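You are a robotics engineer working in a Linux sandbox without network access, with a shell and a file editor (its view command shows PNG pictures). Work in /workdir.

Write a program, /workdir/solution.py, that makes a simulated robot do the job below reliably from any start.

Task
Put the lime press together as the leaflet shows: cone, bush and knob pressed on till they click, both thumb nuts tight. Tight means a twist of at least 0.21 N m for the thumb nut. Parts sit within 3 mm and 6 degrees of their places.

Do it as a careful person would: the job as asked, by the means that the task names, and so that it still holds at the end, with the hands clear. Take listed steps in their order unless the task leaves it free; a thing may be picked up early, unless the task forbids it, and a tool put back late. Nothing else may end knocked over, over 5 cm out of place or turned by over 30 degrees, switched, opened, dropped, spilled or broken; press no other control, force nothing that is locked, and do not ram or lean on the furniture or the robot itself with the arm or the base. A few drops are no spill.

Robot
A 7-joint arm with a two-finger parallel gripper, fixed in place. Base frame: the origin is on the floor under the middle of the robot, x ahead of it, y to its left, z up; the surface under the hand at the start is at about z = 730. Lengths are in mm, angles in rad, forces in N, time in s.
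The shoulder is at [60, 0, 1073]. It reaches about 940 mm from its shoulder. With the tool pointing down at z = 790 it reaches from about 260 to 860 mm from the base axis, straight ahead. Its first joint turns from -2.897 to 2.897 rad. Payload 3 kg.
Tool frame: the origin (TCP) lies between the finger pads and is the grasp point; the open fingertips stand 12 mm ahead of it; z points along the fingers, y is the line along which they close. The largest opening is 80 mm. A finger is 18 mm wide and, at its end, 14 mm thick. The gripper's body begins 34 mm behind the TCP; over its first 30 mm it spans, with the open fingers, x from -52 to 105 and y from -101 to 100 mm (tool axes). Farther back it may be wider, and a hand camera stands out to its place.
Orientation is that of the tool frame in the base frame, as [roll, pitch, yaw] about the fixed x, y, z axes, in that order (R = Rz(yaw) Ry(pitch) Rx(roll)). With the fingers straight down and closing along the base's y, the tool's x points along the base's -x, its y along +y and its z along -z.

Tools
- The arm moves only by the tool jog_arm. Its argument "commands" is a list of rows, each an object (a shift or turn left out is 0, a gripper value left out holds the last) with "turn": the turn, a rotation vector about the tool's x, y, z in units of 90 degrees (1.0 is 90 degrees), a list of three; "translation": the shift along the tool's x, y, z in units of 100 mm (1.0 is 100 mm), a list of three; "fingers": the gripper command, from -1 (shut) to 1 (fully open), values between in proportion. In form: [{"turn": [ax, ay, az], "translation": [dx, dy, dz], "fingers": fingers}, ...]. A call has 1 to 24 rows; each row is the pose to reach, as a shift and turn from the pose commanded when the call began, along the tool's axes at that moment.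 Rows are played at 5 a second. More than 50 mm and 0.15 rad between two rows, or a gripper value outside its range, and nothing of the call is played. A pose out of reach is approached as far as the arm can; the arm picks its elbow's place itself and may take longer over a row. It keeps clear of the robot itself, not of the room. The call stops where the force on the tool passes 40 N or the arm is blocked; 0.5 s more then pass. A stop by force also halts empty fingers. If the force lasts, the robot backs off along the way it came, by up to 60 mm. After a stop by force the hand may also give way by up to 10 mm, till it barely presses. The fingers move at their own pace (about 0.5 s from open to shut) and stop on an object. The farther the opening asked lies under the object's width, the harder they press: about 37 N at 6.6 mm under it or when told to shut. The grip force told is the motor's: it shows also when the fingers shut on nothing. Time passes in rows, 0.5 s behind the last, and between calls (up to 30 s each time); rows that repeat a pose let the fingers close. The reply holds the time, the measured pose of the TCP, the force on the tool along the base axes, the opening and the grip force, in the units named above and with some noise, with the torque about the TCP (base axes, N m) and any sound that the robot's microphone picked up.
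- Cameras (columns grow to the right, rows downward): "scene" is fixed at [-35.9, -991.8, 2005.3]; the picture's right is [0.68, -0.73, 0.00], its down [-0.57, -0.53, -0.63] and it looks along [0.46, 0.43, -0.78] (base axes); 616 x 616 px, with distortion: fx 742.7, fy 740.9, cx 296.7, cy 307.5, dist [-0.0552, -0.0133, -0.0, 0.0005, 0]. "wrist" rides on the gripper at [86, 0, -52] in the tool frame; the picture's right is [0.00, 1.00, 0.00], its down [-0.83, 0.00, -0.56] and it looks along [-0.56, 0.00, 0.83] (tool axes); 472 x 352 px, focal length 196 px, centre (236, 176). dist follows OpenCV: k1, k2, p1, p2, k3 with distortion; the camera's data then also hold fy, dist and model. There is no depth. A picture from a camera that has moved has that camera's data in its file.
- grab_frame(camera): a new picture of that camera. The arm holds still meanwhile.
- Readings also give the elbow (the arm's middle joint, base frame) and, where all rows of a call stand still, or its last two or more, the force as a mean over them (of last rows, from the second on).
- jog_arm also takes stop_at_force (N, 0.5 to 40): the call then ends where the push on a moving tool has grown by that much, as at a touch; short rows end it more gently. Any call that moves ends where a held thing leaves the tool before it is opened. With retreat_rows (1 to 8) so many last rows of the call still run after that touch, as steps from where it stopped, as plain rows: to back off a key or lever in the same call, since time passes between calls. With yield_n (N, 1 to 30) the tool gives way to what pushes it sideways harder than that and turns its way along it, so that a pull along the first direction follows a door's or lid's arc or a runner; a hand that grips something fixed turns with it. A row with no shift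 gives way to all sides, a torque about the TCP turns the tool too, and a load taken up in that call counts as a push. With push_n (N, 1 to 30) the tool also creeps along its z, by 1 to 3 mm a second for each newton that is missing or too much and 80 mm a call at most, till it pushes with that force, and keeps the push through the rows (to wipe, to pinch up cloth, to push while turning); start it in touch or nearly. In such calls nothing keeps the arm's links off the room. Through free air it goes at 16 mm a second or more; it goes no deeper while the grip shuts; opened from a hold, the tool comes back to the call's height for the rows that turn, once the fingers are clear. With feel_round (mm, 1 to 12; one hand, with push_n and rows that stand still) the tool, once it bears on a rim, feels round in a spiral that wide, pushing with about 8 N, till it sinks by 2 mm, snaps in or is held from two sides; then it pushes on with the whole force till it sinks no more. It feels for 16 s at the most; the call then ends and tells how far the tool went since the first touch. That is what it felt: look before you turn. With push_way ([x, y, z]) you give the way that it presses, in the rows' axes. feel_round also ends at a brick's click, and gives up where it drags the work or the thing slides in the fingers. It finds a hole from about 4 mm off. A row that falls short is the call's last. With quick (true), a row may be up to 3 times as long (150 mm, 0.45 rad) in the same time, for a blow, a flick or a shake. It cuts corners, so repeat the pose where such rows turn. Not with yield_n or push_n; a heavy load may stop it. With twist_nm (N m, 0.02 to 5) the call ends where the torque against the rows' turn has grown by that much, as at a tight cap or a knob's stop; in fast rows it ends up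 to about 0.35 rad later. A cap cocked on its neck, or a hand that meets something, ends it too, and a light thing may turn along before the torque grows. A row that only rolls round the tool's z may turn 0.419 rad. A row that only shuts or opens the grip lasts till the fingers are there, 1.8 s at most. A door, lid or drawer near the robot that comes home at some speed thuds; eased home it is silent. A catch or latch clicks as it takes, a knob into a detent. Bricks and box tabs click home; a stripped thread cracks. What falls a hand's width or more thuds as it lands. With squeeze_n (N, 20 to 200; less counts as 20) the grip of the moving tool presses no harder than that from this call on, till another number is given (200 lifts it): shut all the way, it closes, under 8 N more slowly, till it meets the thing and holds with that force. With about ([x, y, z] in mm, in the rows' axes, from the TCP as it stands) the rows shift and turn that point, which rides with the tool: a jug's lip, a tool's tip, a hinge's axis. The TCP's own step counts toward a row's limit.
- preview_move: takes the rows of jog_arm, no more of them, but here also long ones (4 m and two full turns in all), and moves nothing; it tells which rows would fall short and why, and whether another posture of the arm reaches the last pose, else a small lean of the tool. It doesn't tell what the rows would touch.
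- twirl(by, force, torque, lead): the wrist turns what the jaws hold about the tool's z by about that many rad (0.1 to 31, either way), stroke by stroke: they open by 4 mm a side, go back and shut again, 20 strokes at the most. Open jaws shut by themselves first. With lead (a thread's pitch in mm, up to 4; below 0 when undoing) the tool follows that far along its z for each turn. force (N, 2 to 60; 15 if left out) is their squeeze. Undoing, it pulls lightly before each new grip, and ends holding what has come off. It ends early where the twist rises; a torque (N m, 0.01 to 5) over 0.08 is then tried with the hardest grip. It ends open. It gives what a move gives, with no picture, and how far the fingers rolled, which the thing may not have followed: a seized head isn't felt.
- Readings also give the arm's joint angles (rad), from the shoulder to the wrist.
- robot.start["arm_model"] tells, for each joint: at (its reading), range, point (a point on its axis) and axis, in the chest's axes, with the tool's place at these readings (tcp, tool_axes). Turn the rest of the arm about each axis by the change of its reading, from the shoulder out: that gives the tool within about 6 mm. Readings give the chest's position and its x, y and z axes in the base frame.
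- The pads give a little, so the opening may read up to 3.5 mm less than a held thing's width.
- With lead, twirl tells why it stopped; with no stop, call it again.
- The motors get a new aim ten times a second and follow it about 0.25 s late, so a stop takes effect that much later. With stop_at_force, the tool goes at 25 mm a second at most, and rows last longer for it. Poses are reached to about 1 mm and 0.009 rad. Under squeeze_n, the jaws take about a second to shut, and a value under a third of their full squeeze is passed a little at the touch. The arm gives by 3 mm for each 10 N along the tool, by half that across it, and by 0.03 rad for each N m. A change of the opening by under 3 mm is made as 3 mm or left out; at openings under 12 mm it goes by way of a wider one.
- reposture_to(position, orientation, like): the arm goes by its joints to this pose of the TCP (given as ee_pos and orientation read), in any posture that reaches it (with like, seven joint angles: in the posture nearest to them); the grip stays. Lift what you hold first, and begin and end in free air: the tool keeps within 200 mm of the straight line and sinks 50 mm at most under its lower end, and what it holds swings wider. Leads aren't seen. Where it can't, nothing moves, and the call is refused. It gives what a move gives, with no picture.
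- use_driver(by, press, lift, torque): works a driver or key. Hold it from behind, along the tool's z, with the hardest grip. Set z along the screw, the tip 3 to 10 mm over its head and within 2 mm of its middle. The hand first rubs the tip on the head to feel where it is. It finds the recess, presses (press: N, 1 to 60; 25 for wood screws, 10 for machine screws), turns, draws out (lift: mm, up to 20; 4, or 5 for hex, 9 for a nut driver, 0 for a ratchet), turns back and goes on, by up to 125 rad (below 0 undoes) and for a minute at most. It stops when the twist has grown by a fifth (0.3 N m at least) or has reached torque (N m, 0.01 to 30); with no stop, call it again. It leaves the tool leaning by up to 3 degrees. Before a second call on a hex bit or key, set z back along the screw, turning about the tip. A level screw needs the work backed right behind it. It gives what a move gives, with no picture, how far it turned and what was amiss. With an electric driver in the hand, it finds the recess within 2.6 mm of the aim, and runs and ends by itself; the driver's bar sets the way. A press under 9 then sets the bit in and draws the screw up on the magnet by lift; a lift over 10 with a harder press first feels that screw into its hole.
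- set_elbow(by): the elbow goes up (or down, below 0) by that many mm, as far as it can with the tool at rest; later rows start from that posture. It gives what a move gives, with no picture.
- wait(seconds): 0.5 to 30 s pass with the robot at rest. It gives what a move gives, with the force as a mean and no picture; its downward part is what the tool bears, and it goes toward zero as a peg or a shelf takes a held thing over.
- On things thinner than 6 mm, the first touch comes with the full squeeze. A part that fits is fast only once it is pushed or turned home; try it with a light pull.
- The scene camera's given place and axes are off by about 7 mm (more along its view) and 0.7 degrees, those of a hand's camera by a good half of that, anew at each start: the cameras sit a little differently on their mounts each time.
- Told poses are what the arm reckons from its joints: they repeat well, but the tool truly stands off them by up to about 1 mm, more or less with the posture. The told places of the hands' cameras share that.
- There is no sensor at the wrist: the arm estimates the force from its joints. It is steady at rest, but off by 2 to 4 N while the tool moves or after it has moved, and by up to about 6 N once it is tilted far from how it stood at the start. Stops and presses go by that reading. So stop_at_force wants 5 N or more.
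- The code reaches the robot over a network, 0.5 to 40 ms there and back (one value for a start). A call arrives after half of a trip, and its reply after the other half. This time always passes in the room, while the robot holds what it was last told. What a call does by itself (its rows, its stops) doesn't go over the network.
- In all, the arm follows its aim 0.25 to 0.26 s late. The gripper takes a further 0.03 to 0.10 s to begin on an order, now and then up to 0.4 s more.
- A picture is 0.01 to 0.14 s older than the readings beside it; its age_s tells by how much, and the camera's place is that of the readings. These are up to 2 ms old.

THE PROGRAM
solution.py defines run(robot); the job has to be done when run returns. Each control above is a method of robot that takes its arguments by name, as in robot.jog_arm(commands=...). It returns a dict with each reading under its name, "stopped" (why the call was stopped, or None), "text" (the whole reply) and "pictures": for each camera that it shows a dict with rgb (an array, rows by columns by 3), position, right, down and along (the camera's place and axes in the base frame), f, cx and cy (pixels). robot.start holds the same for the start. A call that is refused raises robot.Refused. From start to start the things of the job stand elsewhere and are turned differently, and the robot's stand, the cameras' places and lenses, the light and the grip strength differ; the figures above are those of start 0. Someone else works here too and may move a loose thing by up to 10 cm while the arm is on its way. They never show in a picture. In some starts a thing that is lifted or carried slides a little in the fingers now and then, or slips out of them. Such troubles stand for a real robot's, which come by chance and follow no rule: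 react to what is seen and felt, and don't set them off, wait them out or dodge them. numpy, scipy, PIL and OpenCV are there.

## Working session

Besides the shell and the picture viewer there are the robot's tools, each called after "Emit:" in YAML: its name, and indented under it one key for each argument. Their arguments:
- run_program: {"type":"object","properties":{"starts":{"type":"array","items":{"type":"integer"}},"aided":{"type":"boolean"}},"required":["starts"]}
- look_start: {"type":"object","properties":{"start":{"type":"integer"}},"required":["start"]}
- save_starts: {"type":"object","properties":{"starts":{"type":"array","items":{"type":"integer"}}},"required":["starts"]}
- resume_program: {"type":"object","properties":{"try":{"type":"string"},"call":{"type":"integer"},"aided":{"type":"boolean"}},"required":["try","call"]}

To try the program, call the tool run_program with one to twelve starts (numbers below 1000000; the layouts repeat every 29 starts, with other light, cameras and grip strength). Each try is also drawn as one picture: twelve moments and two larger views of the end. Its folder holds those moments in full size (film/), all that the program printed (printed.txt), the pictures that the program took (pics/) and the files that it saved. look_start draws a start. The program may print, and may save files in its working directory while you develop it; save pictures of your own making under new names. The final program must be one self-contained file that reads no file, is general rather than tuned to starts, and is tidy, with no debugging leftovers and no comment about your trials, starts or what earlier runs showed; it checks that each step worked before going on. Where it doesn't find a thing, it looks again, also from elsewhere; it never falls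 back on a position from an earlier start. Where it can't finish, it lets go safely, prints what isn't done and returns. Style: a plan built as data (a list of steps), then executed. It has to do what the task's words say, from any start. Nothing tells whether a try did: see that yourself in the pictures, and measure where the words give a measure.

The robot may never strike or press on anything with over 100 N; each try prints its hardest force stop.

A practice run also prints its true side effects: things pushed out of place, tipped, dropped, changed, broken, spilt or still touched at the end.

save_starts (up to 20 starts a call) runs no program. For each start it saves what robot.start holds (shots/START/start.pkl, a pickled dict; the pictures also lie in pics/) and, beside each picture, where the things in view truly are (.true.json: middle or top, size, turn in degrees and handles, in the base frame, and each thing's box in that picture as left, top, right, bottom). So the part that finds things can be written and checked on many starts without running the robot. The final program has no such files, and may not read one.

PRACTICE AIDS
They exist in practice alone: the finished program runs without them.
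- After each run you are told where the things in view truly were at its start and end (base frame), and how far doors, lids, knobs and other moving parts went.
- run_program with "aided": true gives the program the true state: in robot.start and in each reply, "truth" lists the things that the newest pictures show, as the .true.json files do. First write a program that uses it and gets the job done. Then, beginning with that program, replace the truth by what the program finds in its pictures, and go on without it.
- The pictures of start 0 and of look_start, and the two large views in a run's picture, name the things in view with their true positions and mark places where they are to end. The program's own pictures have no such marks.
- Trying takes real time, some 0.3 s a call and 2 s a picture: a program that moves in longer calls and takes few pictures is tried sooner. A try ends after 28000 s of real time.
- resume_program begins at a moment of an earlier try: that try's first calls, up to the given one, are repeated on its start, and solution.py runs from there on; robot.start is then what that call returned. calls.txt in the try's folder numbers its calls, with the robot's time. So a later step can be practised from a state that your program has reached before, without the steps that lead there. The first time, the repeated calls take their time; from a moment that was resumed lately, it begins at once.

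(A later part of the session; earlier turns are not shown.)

```bash
cd /workdir && ls dev dev/src && wc -l dev/src/* && cat dev/src/a_geom.py dev/src/b_shapes.py
```

```text
dev:
base0.py
base1.py
cam0.py
collect.py
e1.py
e2.py
e3.py
e4.py
e5.py
e5a.py
e6.py
e7.py
e8.py
e9.py
fit0.py
lib.py
log0.py
rec.py
src

dev/src:
a_geom.py
b_shapes.py
c_arm.py
d_move.py
e_eye.py
  166 dev/src/a_geom.py
   51 dev/src/b_shapes.py
  150 dev/src/c_arm.py
  107 dev/src/d_move.py
  246 dev/src/e_eye.py
  720 total
"""Puts the lime press together in the leaflet's order.

The hand camera is calibrated on the stand. Parts are found by fitting their outlines to its
pictures, moves are checked against a model of the bench, and every step is checked by touch,
sound and sight. Lengths are in mm, angles in rad, forces in N.
"""
from dataclasses import dataclass
from functools import cached_property
from itertools import product

import cv2
import numpy as np
from numpy.linalg import inv, norm
from scipy import ndimage
from scipy.spatial.transform import Rotation

# ---------------------------------------------------------------- geometry

PI = np.pi
DEG = PI / 180
UP = np.array([0.0, 0.0, 1.0])


def frame(position=(0, 0, 0), turn=(0, 0, 0)):
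    """A 4x4 pose from a position and a rotation vector."""
    pose = np.eye(4)
    pose[:3, :3] = cv2.Rodrigues(np.array(turn, float))[0]
    pose[:3, 3] = position
    return pose


def hand_frame(point, yaw, lean=0.0):
    """The tool at a point, its camera looking towards yaw, its fingers leaning that way."""
    return frame(point, yaw * UP) @ frame(turn=(0, PI - lean, 0))


def apply(pose, points):
    return np.asarray(points, float) @ pose[:3, :3].T + pose[:3, 3]


def shifted(pose, shift):
    return frame(shift) @ pose


def heading(vector):
    return np.arctan2(vector[1], vector[0])


def wrap(angle):
    return (angle + PI) % (2 * PI) - PI


def tilt_of(pose):
    return np.arccos(np.clip(pose[2, 2], -1, 1))


def ramp(value, low, high):
    return np.clip((value - low) / (high - low), 0, 1)


def spaced(start, end, step):
    """Values from start to end, both included, at most step apart."""
    span = np.max(np.abs(np.subtract(end, start)))
    return np.linspace(start, end, int(np.ceil(span / step)) + 1)


def ring(radius, z, x=0.0, y=0.0, count=48):
    angle = np.arange(count) * 2 * PI / count
    return np.c_[x + radius * np.cos(angle), y + radius * np.sin(angle), np.full(count, float(z))]


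def lathe(*profile, x=0.0, y=0.0, count=48):
    """Points on a turned surface, from its (radius, z) profile."""
    rows = [row for a, b in zip(profile, profile[1:]) for row in spaced(a, b, 20)[:-1]]
    return np.vstack([ring(r, z, x, y, count) for r, z in rows + [profile[-1]]])


def block(x, y, z, far=None, step=10):
    """Points on a box; with far = (x, y) its section tapers to those spans at the second z."""
    near = np.array([x, y], float)
    far = near if far is None else np.array(far, float)
    counts = [len(spaced(*span, step)) for span in (x, y, z)]
    grid = np.array(list(product(*(np.linspace(0, 1, max(n, 2)) for n in counts))))
    grid = grid[((grid == 0) | (grid == 1)).any(1)]
    spans = near + grid[:, 2, None, None] * (far - near)
    flat = spans[..., 0] + grid[:, :2] * (spans[..., 1] - spans[..., 0])
    return np.c_[flat, z[0] + grid[:, 2] * (z[1] - z[0])]


def corners(x, y, z):
    return np.array(list(product(x, y, z)), float)


def rounded_plate(half_x, half_y, radius, z):
    arc = ring(radius, z) + 1e-9
    return np.vstack([arc + (sx * (half_x - radius), sy * (half_y - radius), 0)
                      for sx, sy in product((-1, 1), repeat=2)])


FACETS = np.vstack([ring(np.cos(e), np.sin(e), count=16) for e in np.arange(-60, 61, 30) * DEG]
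                   + [UP, -UP])


class Solid:
    """The convex hull of some points, in a paint that the camera can tell."""

    def __init__(self, points, paint="steel"):
        self.points, self.paint = points, paint
        self.support = (points @ FACETS.T).max(0)
        self.low, self.high = points.min(0), points.max(0)

    def distance(self, points, reach):
        """Distances to the points, exact only below reach."""
        result = np.maximum(self.low - points, points - self.high).max(1)
        near = result < reach
        result[near] = (points[near] @ FACETS.T - self.support).max(1)
        return result

    def entry(self, eye, rays):
        """Where each ray from the eye enters the solid, in ray lengths; inf for a miss."""
        result = np.full(len(rays), np.inf)
        middle = (self.low + self.high) / 2 - eye
        aimed = norm(np.cross(rays, middle), axis=1) < norm(self.high - self.low) / 2 * norm(rays, axis=1)
        if aimed.any():
            slope = rays[aimed] @ FACETS.T + 1e-12
            crossing = (self.support - FACETS @ eye) / slope
            enter = np.where(slope < 0, crossing, 0).max(1)
            leave = np.where(slope > 0, crossing, np.inf).min(1)
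            result[aimed] = np.where(enter < leave, enter, np.inf)
        return result


@dataclass
class Rim:
    """A circular edge on a face that looks along the part's z (facing 1) or against it (-1)."""
    points: np.ndarray
    facing: int = 1
    paint: str = "hole"


class Shape:
    def __init__(self, *solids, rims=()):
        self.solids, self.rims = solids, rims
        self.points = np.vstack([solid.points for solid in solids])
        self.middle = (self.points.min(0) + self.points.max(0)) / 2
        self.radius = norm(self.points - self.middle, axis=1).max()


@dataclass(eq=False)
class Body:
    shape: Shape
    pose: np.ndarray

    @property
    def middle(self):
        return apply(self.pose, self.shape.middle)

    def distance(self, points, reach=100.0):
        local = apply(inv(self.pose), points)
        return np.min([solid.distance(local, reach) for solid in self.shape.solids], axis=0)

    def entry(self, eye, rays):
        eye, rays = apply(inv(self.pose), eye), rays @ self.pose[:3, :3]
        return np.min([solid.entry(eye, rays) for solid in self.shape.solids], axis=0)


# ---------------------------------------------------------------- the kit, the bench and the hand

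BOARD_TOP, TABLE_TOP = 742.0, 730.0
POST_Y, POST_TOP, STUD_TOP = 68.0, 150.0, 175.0

STAND = Shape(
    Solid(np.vstack([rounded_plate(55, 85, 20, 0), rounded_plate(55, 85, 20, 14)]), "green"),
    *(Solid(lathe((7, 14), (7, POST_TOP), y=y)) for y in (-POST_Y, POST_Y)),
    *(Solid(lathe((4, POST_TOP), (4, STUD_TOP), y=y)) for y in (-POST_Y, POST_Y)))
CUP = Shape(Solid(lathe((29, 0), (29, 60))), rims=[Rim(ring(25.3, 60))])
SIEVE = Shape(Solid(lathe((24.2, 0), (24.2, 8)), "orange"), Solid(lathe((29, 8), (29, 24)), "orange"))
CONE = Shape(Solid(lathe((18, 0), (18.3, 16), (15.4, 24), (10.4, 31), (3.2, 36)), "gold"))
PLUNGER = Shape(Solid(lathe((24.3, 0), (24.3, 39.3))), Solid(lathe((5, 39.3), (5, 125))))
BAR = Shape(Solid(block((-16, 16), (-85, 85), (0, 12)), "green"),
            rims=[Rim(ring(r, 12, y=y)) for r, y in ((4.7, -POST_Y), (9.1, 0), (4.7, POST_Y))])
BUSH = Shape(Solid(lathe((8.1, 0), (8.1, 10)), "gold"), Solid(lathe((14, 10), (14, 21)), "gold"),
             rims=[Rim(ring(5.6, 21)), Rim(ring(5.6, 0), -1)])
NUT = Shape(Solid(lathe((14.7, 0), (14.7, 17)), "dark"), rims=[Rim(ring(4.5, 17))])
KNOB = Shape(Solid(lathe((10, 0), (10, 12)), "red"), Solid(lathe((19, 12), (19, 24.3), (12, 31)), "red"))

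# The bench, from the foot of the stand: x towards the back wall, y to the left.
BOARD_X, BOARD_Y = (-200, 160), (-430, 430)
GROUND = Shape(Solid(corners(BOARD_X, BOARD_Y, (-60, 0))),
               Solid(corners((-430, 200), (-900, 500), (-60, TABLE_TOP - BOARD_TOP))))
SURROUNDS = Shape(
    Solid(corners((148, 200), BOARD_Y, (-60, 14))),
    Solid(corners((168, 400), (-1200, 700), (-700, 1200))),
    Solid(corners((-1200, 400), (478, 700), (-700, 1200))),
    Solid(np.vstack([corners((-98, 200), (-880, -434), (-12,)), corners((56, 200), (-880, -434), (254,))])))


def finger_solids(gap):
    """The fingers in the tool's frame, at an opening."""
    def across(side, inner, outer):
        return side * (gap / 2 + inner), side * (gap / 2 + outer)

    return [solid for s in (-1, 1) for solid in (
        Solid(block((-9, 9), across(s, 0, 14), (12, -9), step=7)),
        Solid(block((-9, 9), across(s, 5, 15), (-5, -36), far=((-11, 11), across(s, 1, 28)), step=8)))]


PALM = Solid(block((-20, 20), (-101, 101), (-34, -100), far=((-32, 32), (-103, 103))))
HAND_POINTS = np.vstack([
    PALM.points,
    block((-54, -25), (-18, 18), (-54, -96)),
    block((74, 112), (-16, 16), (-44, -77)),
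    block((72, 96), (-9, 9), (-70, -112), far=((28, 52), (-9, 9))),
    lathe((45, -100), (45, -160), count=24),
    block((-28, 28), (-105, -45), (-108, -152), step=15)])
```

```bash
cd /workdir && cat dev/src/c_arm.py dev/src/d_move.py
```

```text
# ---------------------------------------------------------------- the arm

class Trouble(Exception):
    """Something didn't go as planned; the step may be tried again."""


class Linkage:
    """The arm's kinematics. Every method works on a whole batch of postures."""

    def __init__(self, start):
        model = start["arm_model"]
        chest = np.eye(4)
        chest[:3, :3], chest[:3, 3] = np.transpose(start["chest axes"]), start["chest position"]
        self.home, self.range = np.array(model["at"]), np.array(model["range"])
        self.points = apply(chest, model["point"])
        axes = np.array(model["axis"]) @ chest[:3, :3].T
        self.axes = axes / norm(axes, axis=1, keepdims=True)
        turn = Rotation.from_matrix(np.transpose(model["tool_axes"])).as_rotvec()
        self.tool = chest @ frame(model["tcp"], turn)
        self.twists = np.zeros((7, 4, 4))
        for twist, axis, point in zip(self.twists, self.axes, self.points):
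            twist[:3, :3], twist[:3, 3] = np.cross(np.eye(3), axis), np.cross(point, axis)
        self.shoulder, elbow, wrist = self.points[[1, 3, 5]]
        side, motor = self.axes[5], apply(self.tool, (0, 0, -207))
        self.balls = (
            [(2, p, 85) for p in np.linspace(self.shoulder, elbow, 5)[2:]]
            + [(4, p, 80) for p in np.linspace(elbow, wrist, 8)[:4]]
            + [(4, p + 75 * side, 52) for p in np.linspace(wrist, wrist - 200 * self.axes[4], 6)]
            + [(4, wrist + d * side, 62) for d in (0, 40, 76)]
            + [(5, p, 54) for p in (motor, (motor + wrist) / 2, apply(self.tool, (0, 0, -245)))])

    def links(self, postures):
        """How each link has moved from its place at the start."""
        angles = (np.atleast_2d(postures) - self.home)[..., None, None]
        steps = np.eye(4) + np.sin(angles) * self.twists + (1 - np.cos(angles)) * (self.twists @ self.twists)
        for joint in range(1, 7):
            steps[:, joint] = steps[:, joint - 1] @ steps[:, joint]
        return steps

    def reach(self, goals, seeds, rounds=14):
        """The postures nearest the seeds that put the tool at the goals, and which of them do."""
        postures = np.array(seeds, float)
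        for _ in range(rounds):
            links = self.links(postures)
            tools = links[:, 6] @ self.tool
            turn = Rotation.from_matrix(goals[:, :3, :3] @ tools[:, :3, :3].transpose(0, 2, 1))
            error = np.c_[(goals - tools)[:, :3, 3] / 300, turn.as_rotvec()]
            axes = np.einsum("njab,jb->nja", links[..., :3, :3], self.axes)
            points = np.einsum("njab,jb->nja", links[..., :3, :3], self.points) + links[..., :3, 3]
            rates = np.concatenate([np.cross(axes, tools[:, None, :3, 3] - points) / 300, axes], axis=2)
            weights = np.linalg.solve(rates.transpose(0, 2, 1) @ rates + 1e-4 * np.eye(6), error[..., None])
            step = (rates @ weights)[..., 0]
            postures += step / np.maximum(1, np.abs(step).max(1, keepdims=True) / 0.4)
        room = np.minimum(postures - self.range[:, 0], self.range[:, 1] - postures)
        return postures, (norm(error, axis=1) < 1e-3) & (room.min(1) > 0.15) & (postures[:, 3] > 0.62)

    def seeds(self, goals, swivel=0.0):
        """Postures with the elbow up, swung sideways by swivel, that suit the goals roughly."""
        wrists = goals[:, :3, 3] - 207 * goals[:, :3, 2] - self.shoulder
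        azimuth = heading(wrists.T)
        roll = azimuth - heading(goals[:, :3, 1].T) + PI / 2
        middle = self.range[6].mean()
        seeds = np.tile([-swivel, 0.4, swivel, 1.9, 0, 0.9, 0], (len(goals), 1))
        seeds[:, 0] += azimuth
        seeds[:, 6] = middle + wrap(roll - middle)
        return seeds

    def track(self, posture, shift, step=12.0):
        """The postures along a straight shift of the tool, or None where it is out of reach."""
        tool = self.links(posture)[0, 6] @ self.tool
        goals = np.array([shifted(tool, part) for part in spaced(np.zeros(3), shift, step)])
        postures, reached = self.reach(goals, np.tile(posture, (len(goals), 1)), rounds=8)
        return postures if reached.all() else None

    def clearance(self, postures, bodies, hand_points):
        """For each posture, the least distance from the arm and hand to any of the bodies."""
        links = self.links(postures)
        tools = links[:, 6] @ self.tool
        hand = hand_points @ tools[:, :3, :3].transpose(0, 2, 1) + tools[:, None, :3, 3]
        balls = np.stack([links[:, link, :3] @ np.append(p, 1) for link, p, _ in self.balls], axis=1)
        radii = np.array([radius for _, _, radius in self.balls])
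        least = np.full(len(links), 60.0)
        for body in bodies:
            away = body.distance(balls.reshape(-1, 3), 120).reshape(len(links), -1) - radii
            least = np.minimum(least, away.min(1))
            near = body.distance(tools[:, :3, 3] - 50 * tools[:, :3, 2], 0) < 200
            if near.any():
                away = body.distance(hand[near].reshape(-1, 3), 30).reshape(near.sum(), -1)
                least[near] = np.minimum(least[near], away.min(1))
        return least


class Arm:
    """The robot's controls, in terms of poses in the base frame."""

    def __init__(self, robot):
        self.robot, self.state = robot, robot.start
        self.aim = self.pose
        self.sounds = ""

    @property
    def pose(self):
        turn = Rotation.from_euler("xyz", self.state["orientation"])
        return frame(self.state["ee_pos"], turn.as_rotvec())

    @property
    def posture(self):
        return np.array(self.state["joint angles"], float)

    @property
    def gap(self):
        return self.state["finger_gap"]

    def command(self, control, aim=None, **arguments):
        """Runs a control that is meant to end at aim; tells whether it ran to its end."""
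        try:
            self.state = getattr(self.robot, control)(**arguments)
        except self.robot.Refused as refusal:
            raise Trouble(f"the robot refused {control}: {refusal}") from None
        self.sounds += f" {self.state.get('heard') or ''}"
        finished = not self.state["stopped"]
        self.aim = aim if finished and aim is not None else self.pose
        return finished

    def slide(self, goal, step=30.0, **options):
        """Moves the tool along a straight line; tells whether it got there."""
        change = inv(self.aim) @ goal
        shift, turn = change[:3, 3], Rotation.from_matrix(change[:3, :3]).as_rotvec()
        count = int(max(norm(shift) / step, norm(turn) / 0.1)) + 1
        if count > 24:
            halfway = self.aim @ frame(shift / 2, turn / 2)
            return self.slide(halfway, step, **options) and self.slide(goal, step, **options)
        rows = [{"translation": (part * shift / 100).tolist(), "turn": (part * turn / (PI / 2)).tolist()}
                for part in np.arange(1, count + 1) / count]
        return self.command("jog_arm", goal, commands=rows, **options)

    def swing(self, goal, posture):
        """Moves joint by joint to the goal; tells whether it got there."""
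        angles = Rotation.from_matrix(goal[:3, :3]).as_euler("xyz")
        return self.command("reposture_to", goal, position=goal[:3, 3].tolist(),
                            orientation=angles.tolist(), like=posture.tolist())

    def set_gap(self, gap, **options):
        row = {"fingers": float(np.clip(gap / 40 - 1, -1, 1))}
        self.command("jog_arm", self.aim, commands=[row], **options)

    def push(self, force):
        self.command("jog_arm", commands=[{}] * 6, push_n=force)


# ---------------------------------------------------------------- moving without touching

@dataclass
class Approach:
    """A tool pose, the hover pose that leads straight to it, and the arm's posture there."""
    goal: np.ndarray
    hover: np.ndarray
    posture: np.ndarray
    cost: float


class Mover:
    """Chooses and makes moves that keep the arm, the hand and its load clear of known bodies."""

    LEVERS = np.array([800, 800, 500, 550, 250, 250, 130])
    RISES = (0, 35, 80, 140, 220, 300)

    def __init__(self, arm):
        self.arm, self.linkage = arm, Linkage(arm.robot.start)
        self.ground, self.bodies = [], []
        self.load = self.grip = None

    def obstacles(self, but=()):
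        return [body for body in self.bodies if body.pose is not None and body not in (self.load, *but)]

    def hand_points(self, gap):
        return np.vstack([HAND_POINTS] + [solid.points for solid in finger_solids(gap)])

    def choose(self, goals, costs, gap, retreats=None, close=(), load=None, least=3.0):
        """The cheapest of the goals that can be approached, or None.

        Each retreat leads from a goal to its hover pose. The hand may come very near the ground
        and the close bodies; load holds points carried in the tool's frame, which may touch them.
        """
        goals, now = np.array(goals), self.arm.posture
        retreats = np.zeros((len(goals), 3)) if retreats is None else np.broadcast_to(retreats, (len(goals), 3))
        hand = self.hand_points(gap)
        laden = hand if load is None else np.vstack([hand, load])
        distant, close = self.obstacles(but=close), self.ground + list(close)

        def penalty(postures):
            room = self.linkage.clearance(postures, distant, laden)
            fits = (room >= least) & (self.linkage.clearance(postures, close, hand) >= 0.8)
            return np.where(fits, 1.2 * ramp(room, 18, 3) ** 2, np.inf)

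        options = []
        for swivel in (0, -0.45, 0.45, -0.9, 0.9):
            postures, reached = self.linkage.reach(goals, self.linkage.seeds(goals, swivel))
            totals = costs + 0.3 * abs(swivel) + 0.03 * norm(postures - now, axis=1)
            options += [(totals[i], i, postures[i]) for i in np.flatnonzero(reached)]
        options.sort(key=lambda option: option[0])
        best = Approach(None, None, None, np.inf)
        for first in range(0, len(options), 24):
            batch = options[first:first + 24]
            if batch[0][0] >= best.cost:
                break
            for (cost, i, posture), at_goal in zip(batch, penalty([option[2] for option in batch])):
                path = self.linkage.track(posture, retreats[i]) if cost + at_goal < best.cost else None
                total = np.inf if path is None else cost + penalty(path).max()
                if total < best.cost:
                    best = Approach(goals[i], shifted(goals[i], retreats[i]), path[-1], total)
        return best if best.goal is not None else None

    def route(self, posture):
        """How far to rise before, and to sink after, a swing to the posture, and its end posture."""
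        points = self.hand_points(self.arm.gap)
        if self.load:
            points = np.vstack([points, apply(self.grip, self.load.shape.points)])
        bodies = self.ground + self.obstacles()

        def room(postures):
            return self.linkage.clearance(postures, bodies, points)

        def risen(start):
            ends = {}
            for rise in self.RISES:
                path = self.linkage.track(start, rise * UP)
                if path is None or room(path).min() < min(8, room(start)[0] - 1.5):
                    break
                ends[rise] = path[-1]
            return ends

        ups, downs = risen(self.arm.posture), risen(posture)
        for margin in (16, 9):
            for rise, sink in sorted(product(ups, downs), key=sum):
                count = int(np.abs(ups[rise] - downs[sink]) @ self.LEVERS / 16) + 2
                if room(np.linspace(ups[rise], downs[sink], count)).min() >= margin:
                    return rise, sink, downs[sink]
        raise Trouble("there is no free way for the arm")

    def travel(self, approach):
        """Goes to the approach's hover pose."""
        rise, sink, posture = self.route(approach.posture)
        if rise:
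            self.slide(shifted(self.arm.aim, rise * UP))
        self.check(self.arm.swing(shifted(approach.hover, sink * UP), posture))
        if sink:
            self.slide(approach.hover)

    def slide(self, goal, step=30.0):
        self.check(self.arm.slide(goal, step))

    def check(self, finished):
        if not finished:
            raise Trouble(f"a move ended early: {self.arm.state['stopped']}")
```

```bash
cd /workdir && cat dev/src/e_eye.py dev/collect.py dev/rec.py dev/lib.py
```

```text
# ---------------------------------------------------------------- seeing

HUES = {"green": (140, 45), "gold": (48, 14), "orange": (24, 11), "red": (358, 14)}


def camera_frame(shot):
    pose = np.eye(4)
    pose[:3] = np.transpose([shot["right"], shot["down"], shot["along"], shot["position"]])
    return pose


def sample(image, pixels):
    """An image's values at an array (rows, columns, 2) of pixels."""
    pixels = pixels.astype(np.float32)
    return cv2.remap(image, pixels[..., 0], pixels[..., 1], cv2.INTER_LINEAR, borderMode=cv2.BORDER_REPLICATE)


@dataclass
class Outline:
    """Points on a body's visible edges: in its own frame, in the picture, and their outward normals."""
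    points: np.ndarray
    pixels: np.ndarray
    normals: np.ndarray
    paints: np.ndarray


class Picture:
    """A picture of the hand camera, balanced so that the board is white."""

    def __init__(self, shot, eye, gap):
        self.eye, self.hand = eye, camera_frame(shot) @ inv(eye.told_mount)
        self.focal, self.centre = shot["f"], np.array([shot["cx"], shot["cy"]])
        self.size = np.array(shot["rgb"].shape[1::-1])
        self.fingers = Body(Shape(PALM, *finger_solids(gap)), self.hand)
        rgb = shot["rgb"].astype(np.float32) + 1
        light = rgb.mean(2)
        bright = light >= np.median(light)
        cast = np.median(rgb[bright] / light[bright, None], axis=0)
        self.colour = (rgb / cast / np.percentile(light, 85)).astype(np.float32)
        self.smooth = cv2.GaussianBlur(self.colour, (0, 0), 0.7)
        self.slopes = np.gradient(self.smooth, axis=(1, 0))
        self.grain = float(np.median(np.sqrt(np.square(self.slopes[0]).mean(2))))

    @property
    def camera(self):
        return self.hand @ self.eye.mount

    def pixels(self, seen):
        """Pixels of points given in the camera's frame."""
        return seen[..., :2] / np.maximum(seen[..., 2:], 1) * self.focal + self.centre

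    def project(self, points):
        return self.pixels(apply(inv(self.camera), points))

    def rays(self, pixels):
        return np.c_[(pixels - self.centre) / self.focal, np.ones(len(pixels))] @ self.camera[:3, :3].T

    def inside(self, pixels, border=3):
        return ((pixels > border) & (pixels < self.size - 1 - border)).all(-1)

    def depths(self, pixels, bodies):
        """How deep in the picture the nearest of the bodies lies at each pixel."""
        eye, rays = self.camera[:3, 3], self.rays(pixels)
        return np.min([body.entry(eye, rays) for body in bodies], axis=0)

    def silhouette(self, bodies, grow=2):
        mask = np.zeros(self.size[::-1], np.uint8)
        for body in bodies:
            for solid in body.shape.solids:
                seen = apply(inv(self.camera) @ body.pose, solid.points)
                if (seen[:, 2] > 5).any():
                    hull = cv2.convexHull(self.pixels(seen[seen[:, 2] > 5]).round().astype(np.int32))
                    cv2.fillConvexPoly(mask, hull, 1)
        return cv2.dilate(mask, np.ones((2 * grow + 1,) * 2, np.uint8)) > 0

    @cached_property
    def paints(self):
        """For each paint, how well each pixel matches it."""
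        hue, saturation, value = cv2.split(cv2.cvtColor(self.smooth, cv2.COLOR_RGB2HSV))
        vivid = ramp(saturation * value / (value + 0.06), 0.2, 0.42)
        maps = {name: vivid * ramp(np.abs((hue - middle + 180) % 360 - 180), 1.3 * span, 0.8 * span)
                for name, (middle, span) in HUES.items()}
        maps["dark"] = ramp(value, 0.52, 0.34) * (1 - vivid)
        maps["steel"] = (1 - vivid) * ramp(value, 0.2, 0.34)
        return maps

    @cached_property
    def edge_maps(self):
        """How clearly an edge passes each pixel, for eight directions of its normal."""
        across = [np.sqrt(np.square(np.cos(a) * self.slopes[0] + np.sin(a) * self.slopes[1]).mean(2))
                  for a in np.arange(8) * PI / 8]
        return np.array([ramp(across[i] - across[i - 4], self.grain, 2 * self.grain + 0.025) for i in range(8)])

    def edge_strength(self, pixels, normals):
        direction = np.round(heading(normals.T) * 8 / PI).astype(int) % 8
        column, row = np.moveaxis(np.clip(pixels.round().astype(int), 0, self.size - 1), -1, 0)
        return self.edge_maps[direction, row, column]

    def trace(self, seen, spacing):
        """Samples the hull of points in the camera's frame: the points, pixels and outward normals."""
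        seen = seen[seen[:, 2] > 8]
        if len(seen) < 3:
            return np.zeros((0, 3)), np.zeros((0, 2)), np.zeros((0, 2))
        first = seen[cv2.convexHull(self.pixels(seen).astype(np.float32), returnPoints=False)[:, 0]]
        second = np.roll(first, -1, axis=0)
        sides = self.pixels(second) - self.pixels(first)
        lengths = norm(sides, axis=1) + 1e-9
        ends = np.cumsum(lengths)
        marks = np.arange(spacing / 2, ends[-1], spacing)
        side = np.searchsorted(ends, marks)
        first, second = first[side], second[side]
        part = (1 - (ends[side] - marks) / lengths[side])[:, None]
        part = part * first[:, 2:] / (part * first[:, 2:] + (1 - part) * second[:, 2:])
        points = first + part * (second - first)
        pixels, normals = self.pixels(points), sides[side, ::-1] * (1, -1) / lengths[side, None]
        keep = self.inside(pixels)
        return points[keep], pixels[keep], normals[keep]

    def outline(self, body, others=None, spacing=2.0):
        """The body's edges that neither itself nor, if given, the fingers and the others hide."""
        relative = inv(self.camera) @ body.pose
        eye = inv(relative)[:3, 3]
        rims = [rim for rim in body.shape.rims if rim.facing * (eye[2] - rim.points[0, 2]) > 0.2 * norm(eye)]
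        pieces = []
        for piece in (*body.shape.solids, *rims):
            seen, pixels, normals = self.trace(apply(relative, piece.points), spacing)
            rays = self.rays(pixels + 2 * normals) @ body.pose[:3, :3]
            keep = np.ones(len(seen), bool)
            for solid in body.shape.solids:
                if solid is not piece:
                    keep &= solid.entry(eye, rays) >= (np.inf if solid.paint == piece.paint else seen[:, 2] - 6)
            pieces.append((seen[keep], pixels[keep], normals[keep], np.full(keep.sum(), piece.paint, object)))
        seen, pixels, normals, paints = (np.concatenate(column) for column in zip(*pieces))
        keep = np.ones(len(seen), bool)
        if others is not None:
            for offset in (-1.5, 2.5):
                keep &= self.depths(pixels + offset * normals, [self.fingers, *others]) > seen[:, 2] - 1
        return Outline(apply(inv(relative), seen[keep]), pixels[keep], normals[keep], paints[keep])

    def find_edges(self, outline, reach):
        """Looks along the outline's normals: the likeliest edge pixel on each, and its quality."""
        steps = np.arange(-reach - 2, reach + 2.1, 0.5)
        lines = outline.pixels[:, None] + steps[:, None] * outline.normals[:, None]
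        along = outline.normals[:, None, ::-1] * (1, -1)
        values = np.mean([sample(self.colour, lines + side * along) for side in (-0.8, 0, 0.8)], axis=0)
        slope = np.sqrt(np.square(values[:, 3:-1] + values[:, 4:] - values[:, 1:-3] - values[:, :-4]).mean(2)) / 3
        before, peak, after = slope[:, 1:-3], slope[:, 2:-2], slope[:, 3:-1]
        quality = ramp(peak, self.grain, 2 * self.grain + 0.04) * (peak >= before) * (peak >= after)
        for paint in set(outline.paints) - {"steel"}:
            rows = outline.paints == paint
            inner = -4 * values[rows].mean(2) if paint == "hole" else sample(self.paints[paint], lines[rows])
            quality[rows] *= ramp(inner[:, :-8] - inner[:, 8:], 0, 0.5)
        steps = steps[4:-4]
        best = np.arange(len(lines)), np.argmax(quality * peak ** 0.3 * np.exp(-0.5 * (steps / reach) ** 2), axis=1)
        before, peak, after = before[best], peak[best], after[best]
        fine = np.clip((before - after) / np.minimum(before - 2 * peak + after, -1e-6) / 4, -0.25, 0.25)
        return outline.pixels + (steps[best[1]] + fine)[:, None] * outline.normals, quality[best]


class Eye:
    """The hand camera: where it sits, and fitting bodies to its pictures."""

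    def __init__(self, arm):
        self.arm = arm
        self.mount = self.told_mount = inv(arm.pose) @ camera_frame(arm.robot.start["pictures"]["wrist"])
        self.bleed = 0.25

    def snap(self):
        return Picture(self.arm.robot.grab_frame(camera="wrist")["pictures"]["wrist"], self, self.arm.gap)

    def fit(self, shape, place, spread, pictures, others, reaches=(6, 3, 2, 1.5), calibrate=False):
        """The pose place(values) at which the shape's edges lie on those in the pictures.

        The values start at zero and are expected within the spread. With calibrate, the camera's
        mount and the bleeding of light across edges are fitted too.
        """
        count, base = len(spread), (self.mount, self.bleed)
        if calibrate:
            spread = (*spread, 5, 5, 5, 0.01, 0.01, 0.01, 0.3)
        spread, values = np.array(spread, float), np.zeros(len(spread))

        def optics(values):
            if not calibrate:
                return base
            return base[0] @ frame(values[-7:-4], values[-4:-1]), base[1] + values[-1]

        def misses(values):
            (mount, bleed), pose = optics(values), place(values[:count])
            return np.concatenate([
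                ((picture.pixels(apply(inv(picture.hand @ mount) @ pose, outline.points)) - edges)
                 * outline.normals).sum(1) - bleed * np.where(outline.paints == "hole", 0, 1)
                for picture, outline, edges, _ in found])

        for reach in reaches:
            body = Body(shape, place(values[:count]))
            outlines = [(picture, picture.outline(body, others)) for picture in pictures]
            found = [(picture, outline, *picture.find_edges(outline, reach))
                     for picture, outline in outlines if len(outline.points)]
            if not found:
                break
            quality = np.concatenate([item[3] for item in found])
            miss = misses(values)
            rates = np.transpose([(misses(values + 0.01 * step) - miss) / 0.01 for step in np.diag(spread)])
            step = np.zeros(len(values))
            for scale in (reach, reach / 2, reach / 4, reach / 4):
                weights = 3 * quality / (1 + ((miss + rates @ step) / scale) ** 2)
                step = -np.linalg.solve(rates.T * weights @ rates + np.eye(len(values)),
                                        rates.T @ (weights * miss) + values / spread)
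            values = values + step * spread
            self.mount, self.bleed = optics(values)
        return place(values[:count])

    def likeness(self, body, pictures, others):
        """From 0 to 1, how well the pictures bear out the body: by its edges and by its paint."""
        edges, shared, covered = [], 0.0, 1e-6
        paint = body.shape.solids[0].paint
        for picture in pictures:
            outline = picture.outline(body, others)
            if len(outline.points) < 8:
                continue
            found, quality = picture.find_edges(outline, 1.5)
            miss = ((outline.pixels - found) * outline.normals).sum(1) - self.bleed
            edges.append(quality * np.exp(-0.5 * (miss / 0.8) ** 2))
            painted = Body(Shape(*(s for s in body.shape.solids if s.paint == paint)), body.pose)
            extent = picture.project(apply(body.pose, painted.shape.points))
            low, high = extent.min(0), extent.max(0)
            low, high = low - 0.2 * (high - low), high + 0.2 * (high - low)
            grid = np.stack(np.meshgrid(*np.linspace(low, high, 22).T), axis=-1).reshape(-1, 2)
            grid = grid[picture.inside(grid)]
            if not len(grid):
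                continue
            depth = picture.depths(grid, [painted])
            clear = picture.depths(grid, [picture.fingers, *others]) >= depth
            own, match = np.isfinite(depth)[clear], sample(picture.paints[paint], grid[:, None])[clear, 0]
            shared += match[own].sum()
            covered += own.sum() + (0 if paint == "steel" else match[~own].sum())
        if not edges:
            return 0.0
        return float(np.concatenate(edges).mean() * (shared / covered) ** 0.5)


def lying(pose):
    """Places a body near a pose, shifted and turned on its support."""
    return lambda v: frame((v[0], v[1], 0)) @ pose @ frame(turn=v[2] * pose[2, :3])


SH={'steel juice cup':CUP,'pip sieve':SIEVE,'ribbed cone':CONE,'plunger':PLUNGER,'cross bar':BAR,'guide bush':BUSH,'thumb nut':NUT,'push knob':KNOB}
def run(robot):
    r=_Rec(robot)
    try: collect(r)
    finally: r.save()
def collect(r):
    arm=Arm(r); mv=Mover(arm); K=mv.linkage; seen={}; eye=Eye(arm); PICS=[]
    w=r.start['pictures']['wrist']; C=np.eye(4); C[:3,:3]=np.array([w['right'],w['down'],w['along']]).T; C[:3,3]=w['position']; M=inv(arm.pose)@C
    def snap(tag):
        r.tag=tag; PICS.append(eye.snap())
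        for t in r.truth: seen[(t['name'],tuple(t['centre']))]=t
    c=r.start['pictures']['scene']; h=c['position']+c['along']*(742-c['position'][2])/c['along'][2]; az=heading(h-K.shoulder)
    g=hand_frame((60+380*np.cos(az),380*np.sin(az),1170),az)
    a=mv.choose([g],np.zeros(1),80); mv.slide(shifted(arm.aim,(0,0,1100-arm.aim[2,3]))); mv.travel(a); snap('first')
    p=PICS[-1]; c=[]
    for xy,w,h,a in green_patches(p,754):
        if np.cos(a-heading(np.array(xy)))<0: a+=PI
        T=eye.fit(STAND,lying(frame((*xy,742),a*UP)),(15,15,.1),[p],[]); c.append((eye.likeness(Body(STAND,T),[p],[]),T))
    c.sort(key=lambda x:-x[0]); site=c[0][1]; print('stand',[round(x[0],2) for x in c],site[:3,3])
    mv.ground=[Body(GROUND,site)]; mv.bodies=[Body(SURROUNDS,site),Body(STAND,site)]
    def at(tag,p,yaw,lean=0):
        a=mv.choose([site@hand_frame(p,yaw*DEG,lean*DEG)],np.zeros(1),arm.gap,least=10)
        if a is None: print('no',tag,p,yaw); return
        mv.travel(a); snap(tag)
    for v in (-260,0,260): at('survey',(-170,v,350),0,-12)
    for y in (-90,0,90,180): at('cal',(0,0,290),y)
    arm.set_gap(45)
    at('cal',(0,68,205),90); at('cal',(0,68,205),0)
    arm.set_gap(80)
    at('cal',(0,-68,205),0); at('cal',(0,-68,205),-90)
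    s0=site; site=eye.fit(STAND,lambda v:frame(v[:3])@s0@frame(turn=v[3]*UP),(10,10,.01,.05),PICS,[],reaches=(10,6,4,3,2,1.5),calibrate=True); print('site',site[:3,3],heading(site[:3,0])/DEG,'mount',eye.mount[:3,3],eye.bleed)
    M=eye.mount; mv.ground=[Body(GROUND,site)]; mv.bodies=[Body(SURROUNDS,site),Body(STAND,site)]
    parts=[]
    for t in list(seen.values()):
        if t['name'] in SH:
            sh=SH[t['name']]; b=Body(sh,frame(np.array(t['centre'])-sh.middle,(t['yaw']+90)*DEG*UP)); b.name=t['name']; parts.append(b)
    print(len(parts),'parts'); mv.bodies+=parts
    for b in sorted(parts,key=lambda b:apply(inv(site),b.middle)[1]):
        taken=[]
        for k in range(2):
            goals,costs=[],[]; D=170+b.shape.radius*1.2
            for yaw,lean,d in product(np.arange(12)*30*DEG,(0,15*DEG),(1,1.3,1.7)):
                hand=hand_frame((0,0,0),yaw,lean); cam=hand@M; hand[:3,3]=b.middle-d*D*cam[:3,2]-cam[:3,3]; ey=(hand@M)[:3,3]
                rays=apply(b.pose,b.shape.points[::7])-ey
                hid=np.mean(np.min([o.entry(ey,rays) for o in mv.obstacles(but=[b])],axis=0)<1)
                goals.append(hand); costs.append(d+lean+3*hid+sum(2*np.exp(-(wrap(yaw-y)/0.9)**2) for y in taken))
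            t0=_tm.time(); a=mv.choose(goals,np.array(costs),80,least=16); t1=_tm.time()
            if a is None: print('no view',b.name); break
            taken.append(heading(-a.goal[:3,0])); mv.travel(a); snap(b.name)

def green_patches(picture, z):
    xs=np.arange(-600,600,3.0); eye=picture.camera[:3,3]
    grid=np.stack([*np.meshgrid(xs+eye[0]+200*picture.camera[0,2],xs+eye[1]+200*picture.camera[1,2]),np.full((len(xs),)*2,z)],-1)
    px=picture.project(grid); m=(sample(picture.paints['green'],px)>0.5)&picture.inside(px)
    m=cv2.morphologyEx(m.astype(np.uint8),cv2.MORPH_CLOSE,np.ones((7,7),np.uint8))
    lab,n=ndimage.label(m); out=[]
    for k in range(1,n+1):
        pts=grid[lab==k][:,:2]
        if len(pts)*9>1500:
            c,(w,h),a=cv2.minAreaRect(pts.astype(np.float32)); out.append((c,min(w,h),max(w,h),a*DEG+(PI/2 if w>h else 0)))
    return out


# ================= development recorder =================
import pickle as _pk, time as _tm, traceback as _tb
np.set_printoptions(precision=2, suppress=True, linewidth=170)
class _Rec:
    def __init__(s, robot):
        s._r = robot; s.start = robot.start; s.Refused = robot.Refused; s.log = []; s.tag = ''; s.truth = {}; s.npic = 0
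        s._keep('start', {}, robot.start)
    def _keep(s, name, kw, r):
        e = dict(r); e.pop('text', None)
        e['pictures'] = {c: {**p, 'rgb': cv2.imencode('.png', p['rgb'])[1]} for c, p in (r.get('pictures') or {}).items()}
        s.log.append((name, kw, e, s.tag))
        if r.get('truth') is not None: s.truth = r['truth']
    def __getattr__(s, name):
        f = getattr(s._r, name)
        def call(**kw):
            r = f(**kw); s._keep(name, kw, r)
            if name == 'grab_frame': s.npic += 1
            if r.get('stopped') and 'stop_at_force' not in kw and name != 'twirl': print(f'  [{len(s.log)-1}] STOPPED {name}: {r["stopped"]} F={r.get("contact_force")} p={r.get("ee_pos")}')
            if r.get('heard'): print(f'  [{len(s.log)-1}] heard {r["heard"]} in {name}')
            return r
        return call
    def save(s): _pk.dump(s.log, open('rec.pkl', 'wb'))
import glob, sys, time, pickle
sys.path.insert(0,'/workdir')
for _f in sorted(glob.glob('/workdir/dev/src/*.py')): exec(compile(open(_f).read(),_f,'exec'))
from rec import load, br, sheet, label
np.set_printoptions(precision=2,suppress=True,linewidth=170)
SH={'steel juice cup':CUP,'pip sieve':SIEVE,'ribbed cone':CONE,'plunger':PLUNGER,'cross bar':BAR,'guide bush':BUSH,'thumb nut':NUT,'push knob':KNOB}
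class FakeRobot:
    def __init__(s,start): s.start=start
def replay(d):
    L=load(d); arm=Arm(FakeRobot(L[0][2])); eye=Eye(arm); P=[]; gap=80
    for i,(n,kw,e,tag) in enumerate(L):
        gap=e.get('finger_gap',gap)
        if n=='grab_frame' and 'wrist' in e['pictures']:
            p=Picture(e['pictures']['wrist'],eye,gap); p.tag=tag; p.i=i; p.truth=e.get('truth'); p.gap=gap; P.append(p)
    return L,eye,P
def draw(p,bodies,others=(),scale=2,size=None,at=None):
    im=np.clip(p.colour[:,:,::-1]*215,0,255).astype(np.uint8); im=cv2.resize(im,None,fx=scale,fy=scale,interpolation=cv2.INTER_CUBIC)
    for b in bodies:
        for q in (p.outline(b,[o for o in others if o is not b],spacing=3).pixels+0.5)*scale-0.5: cv2.circle(im,tuple((q*8).round().astype(int)),6,(255,0,255),-1,cv2.LINE_AA,3)
    if size: im=cv2.getRectSubPix(im,(size,size),tuple(map(float,np.clip(p.project(bodies[0].middle if at is None else at),0,p.size)*scale)))
    return im
STANDS={0:(682,-100,0),1:(588.4,446.9,45),3:(588.4,446.9,45),5:(517.7,517.6,45),7:(682,-50,0),9:(682,-150,0),15:(682,0,0),19:(682,-50,0),20:(623.7,482.2,45),23:(553,482.2,45),25:(732,-50,0),27:(411.6,-553,-45)}
def calib(s,tags=('first','survey','cal'),z=.01):
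    L,eye,P=replay(f'runs/017_start{s}'); x,y,a=STANDS[s]; s0=frame((x,y,742),a*DEG*UP)
    site=eye.fit(STAND,lambda v:frame(v[:3])@s0@frame(turn=v[3]*UP),(10,10,z,.05),[p for p in P if p.tag in tags],[],reaches=(12,8,5,3,2,1.5,1.5),calibrate=True)
    return eye,P,site
def truths(P):
    d={}
    for p in P:
        for t in p.truth or []: d[(t['name'],tuple(t['centre']))]=t
    return list(d.values())
from scipy.spatial import cKDTree
def dimfit(build,dims,items,rounds=4,reach=2,verbose=True):
    """build(**dims)->Shape; dims name->(value,sd); items: (pictures, pose, others, placer, spread)"""
    names=list(dims); x0=np.array([dims[k][0] for k in names],float); sd=np.array([dims[k][1] for k in names],float); x=x0.copy(); poses=[it[1] for it in items]
    for r in range(rounds):
        mk=lambda x:build(**dict(zip(names,x))); sh=mk(x); shs=[mk(x+0.3*e) for e in np.eye(len(x))]; H=np.diag(1/sd**2); g=(x-x0)/sd**2; allm=[]
        for k,(pics,_,others,placer,spread) in enumerate(items):
            eye=pics[0].eye; poses[k]=T=eye.fit(sh,placer(poses[k]),spread,pics,others,reaches=(4,reach,1.5) if r==0 else (1.5,)); Js=[];ms=[];ws=[];Ps=[]
            for p in pics:
                o=p.outline(Body(sh,T),others)
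                if len(o.points)<5: continue
                e,q=p.find_edges(o,reach); m=((o.pixels-e)*o.normals).sum(1)-eye.bleed*(o.paints!='hole'); J=[]
                for s2 in shs:
                    o2=p.outline(Body(s2,T),None,spacing=0.7); d,i=cKDTree(np.c_[o2.pixels,3*o2.normals]).query(np.c_[o.pixels,3*o.normals]); J.append(np.where(d<2,((o2.pixels[i]-o.pixels)*o.normals).sum(1)/0.3,0))
                Pj=[((p.project(apply(placer(T)(0.01*s),o.points))-o.pixels)*o.normals).sum(1)/0.01 for s in np.diag(spread)]
                Js.append(np.transpose(J+Pj)); ms.append(m); ws.append(3*q/(1+(m/0.5)**2)); allm+=list(m[q>.5])
            if not Js: continue
            J=np.vstack(Js); m=np.concatenate(ms); w=np.concatenate(ws); n=len(x); A=J.T*w@J; b=J.T@(w*m); Ai=inv(A[n:,n:]+np.eye(len(spread)))
            H+=A[:n,:n]-A[:n,n:]@Ai@A[n:,:n]; g+=b[:n]-A[:n,n:]@Ai@b[n:]
        x=x-np.linalg.solve(H,g)
    if verbose: print({k:round(float(v),2) for k,v in zip(names,x)},'mad',round(float(np.median(np.abs(allm))),3))
    return mk(x),poses
```

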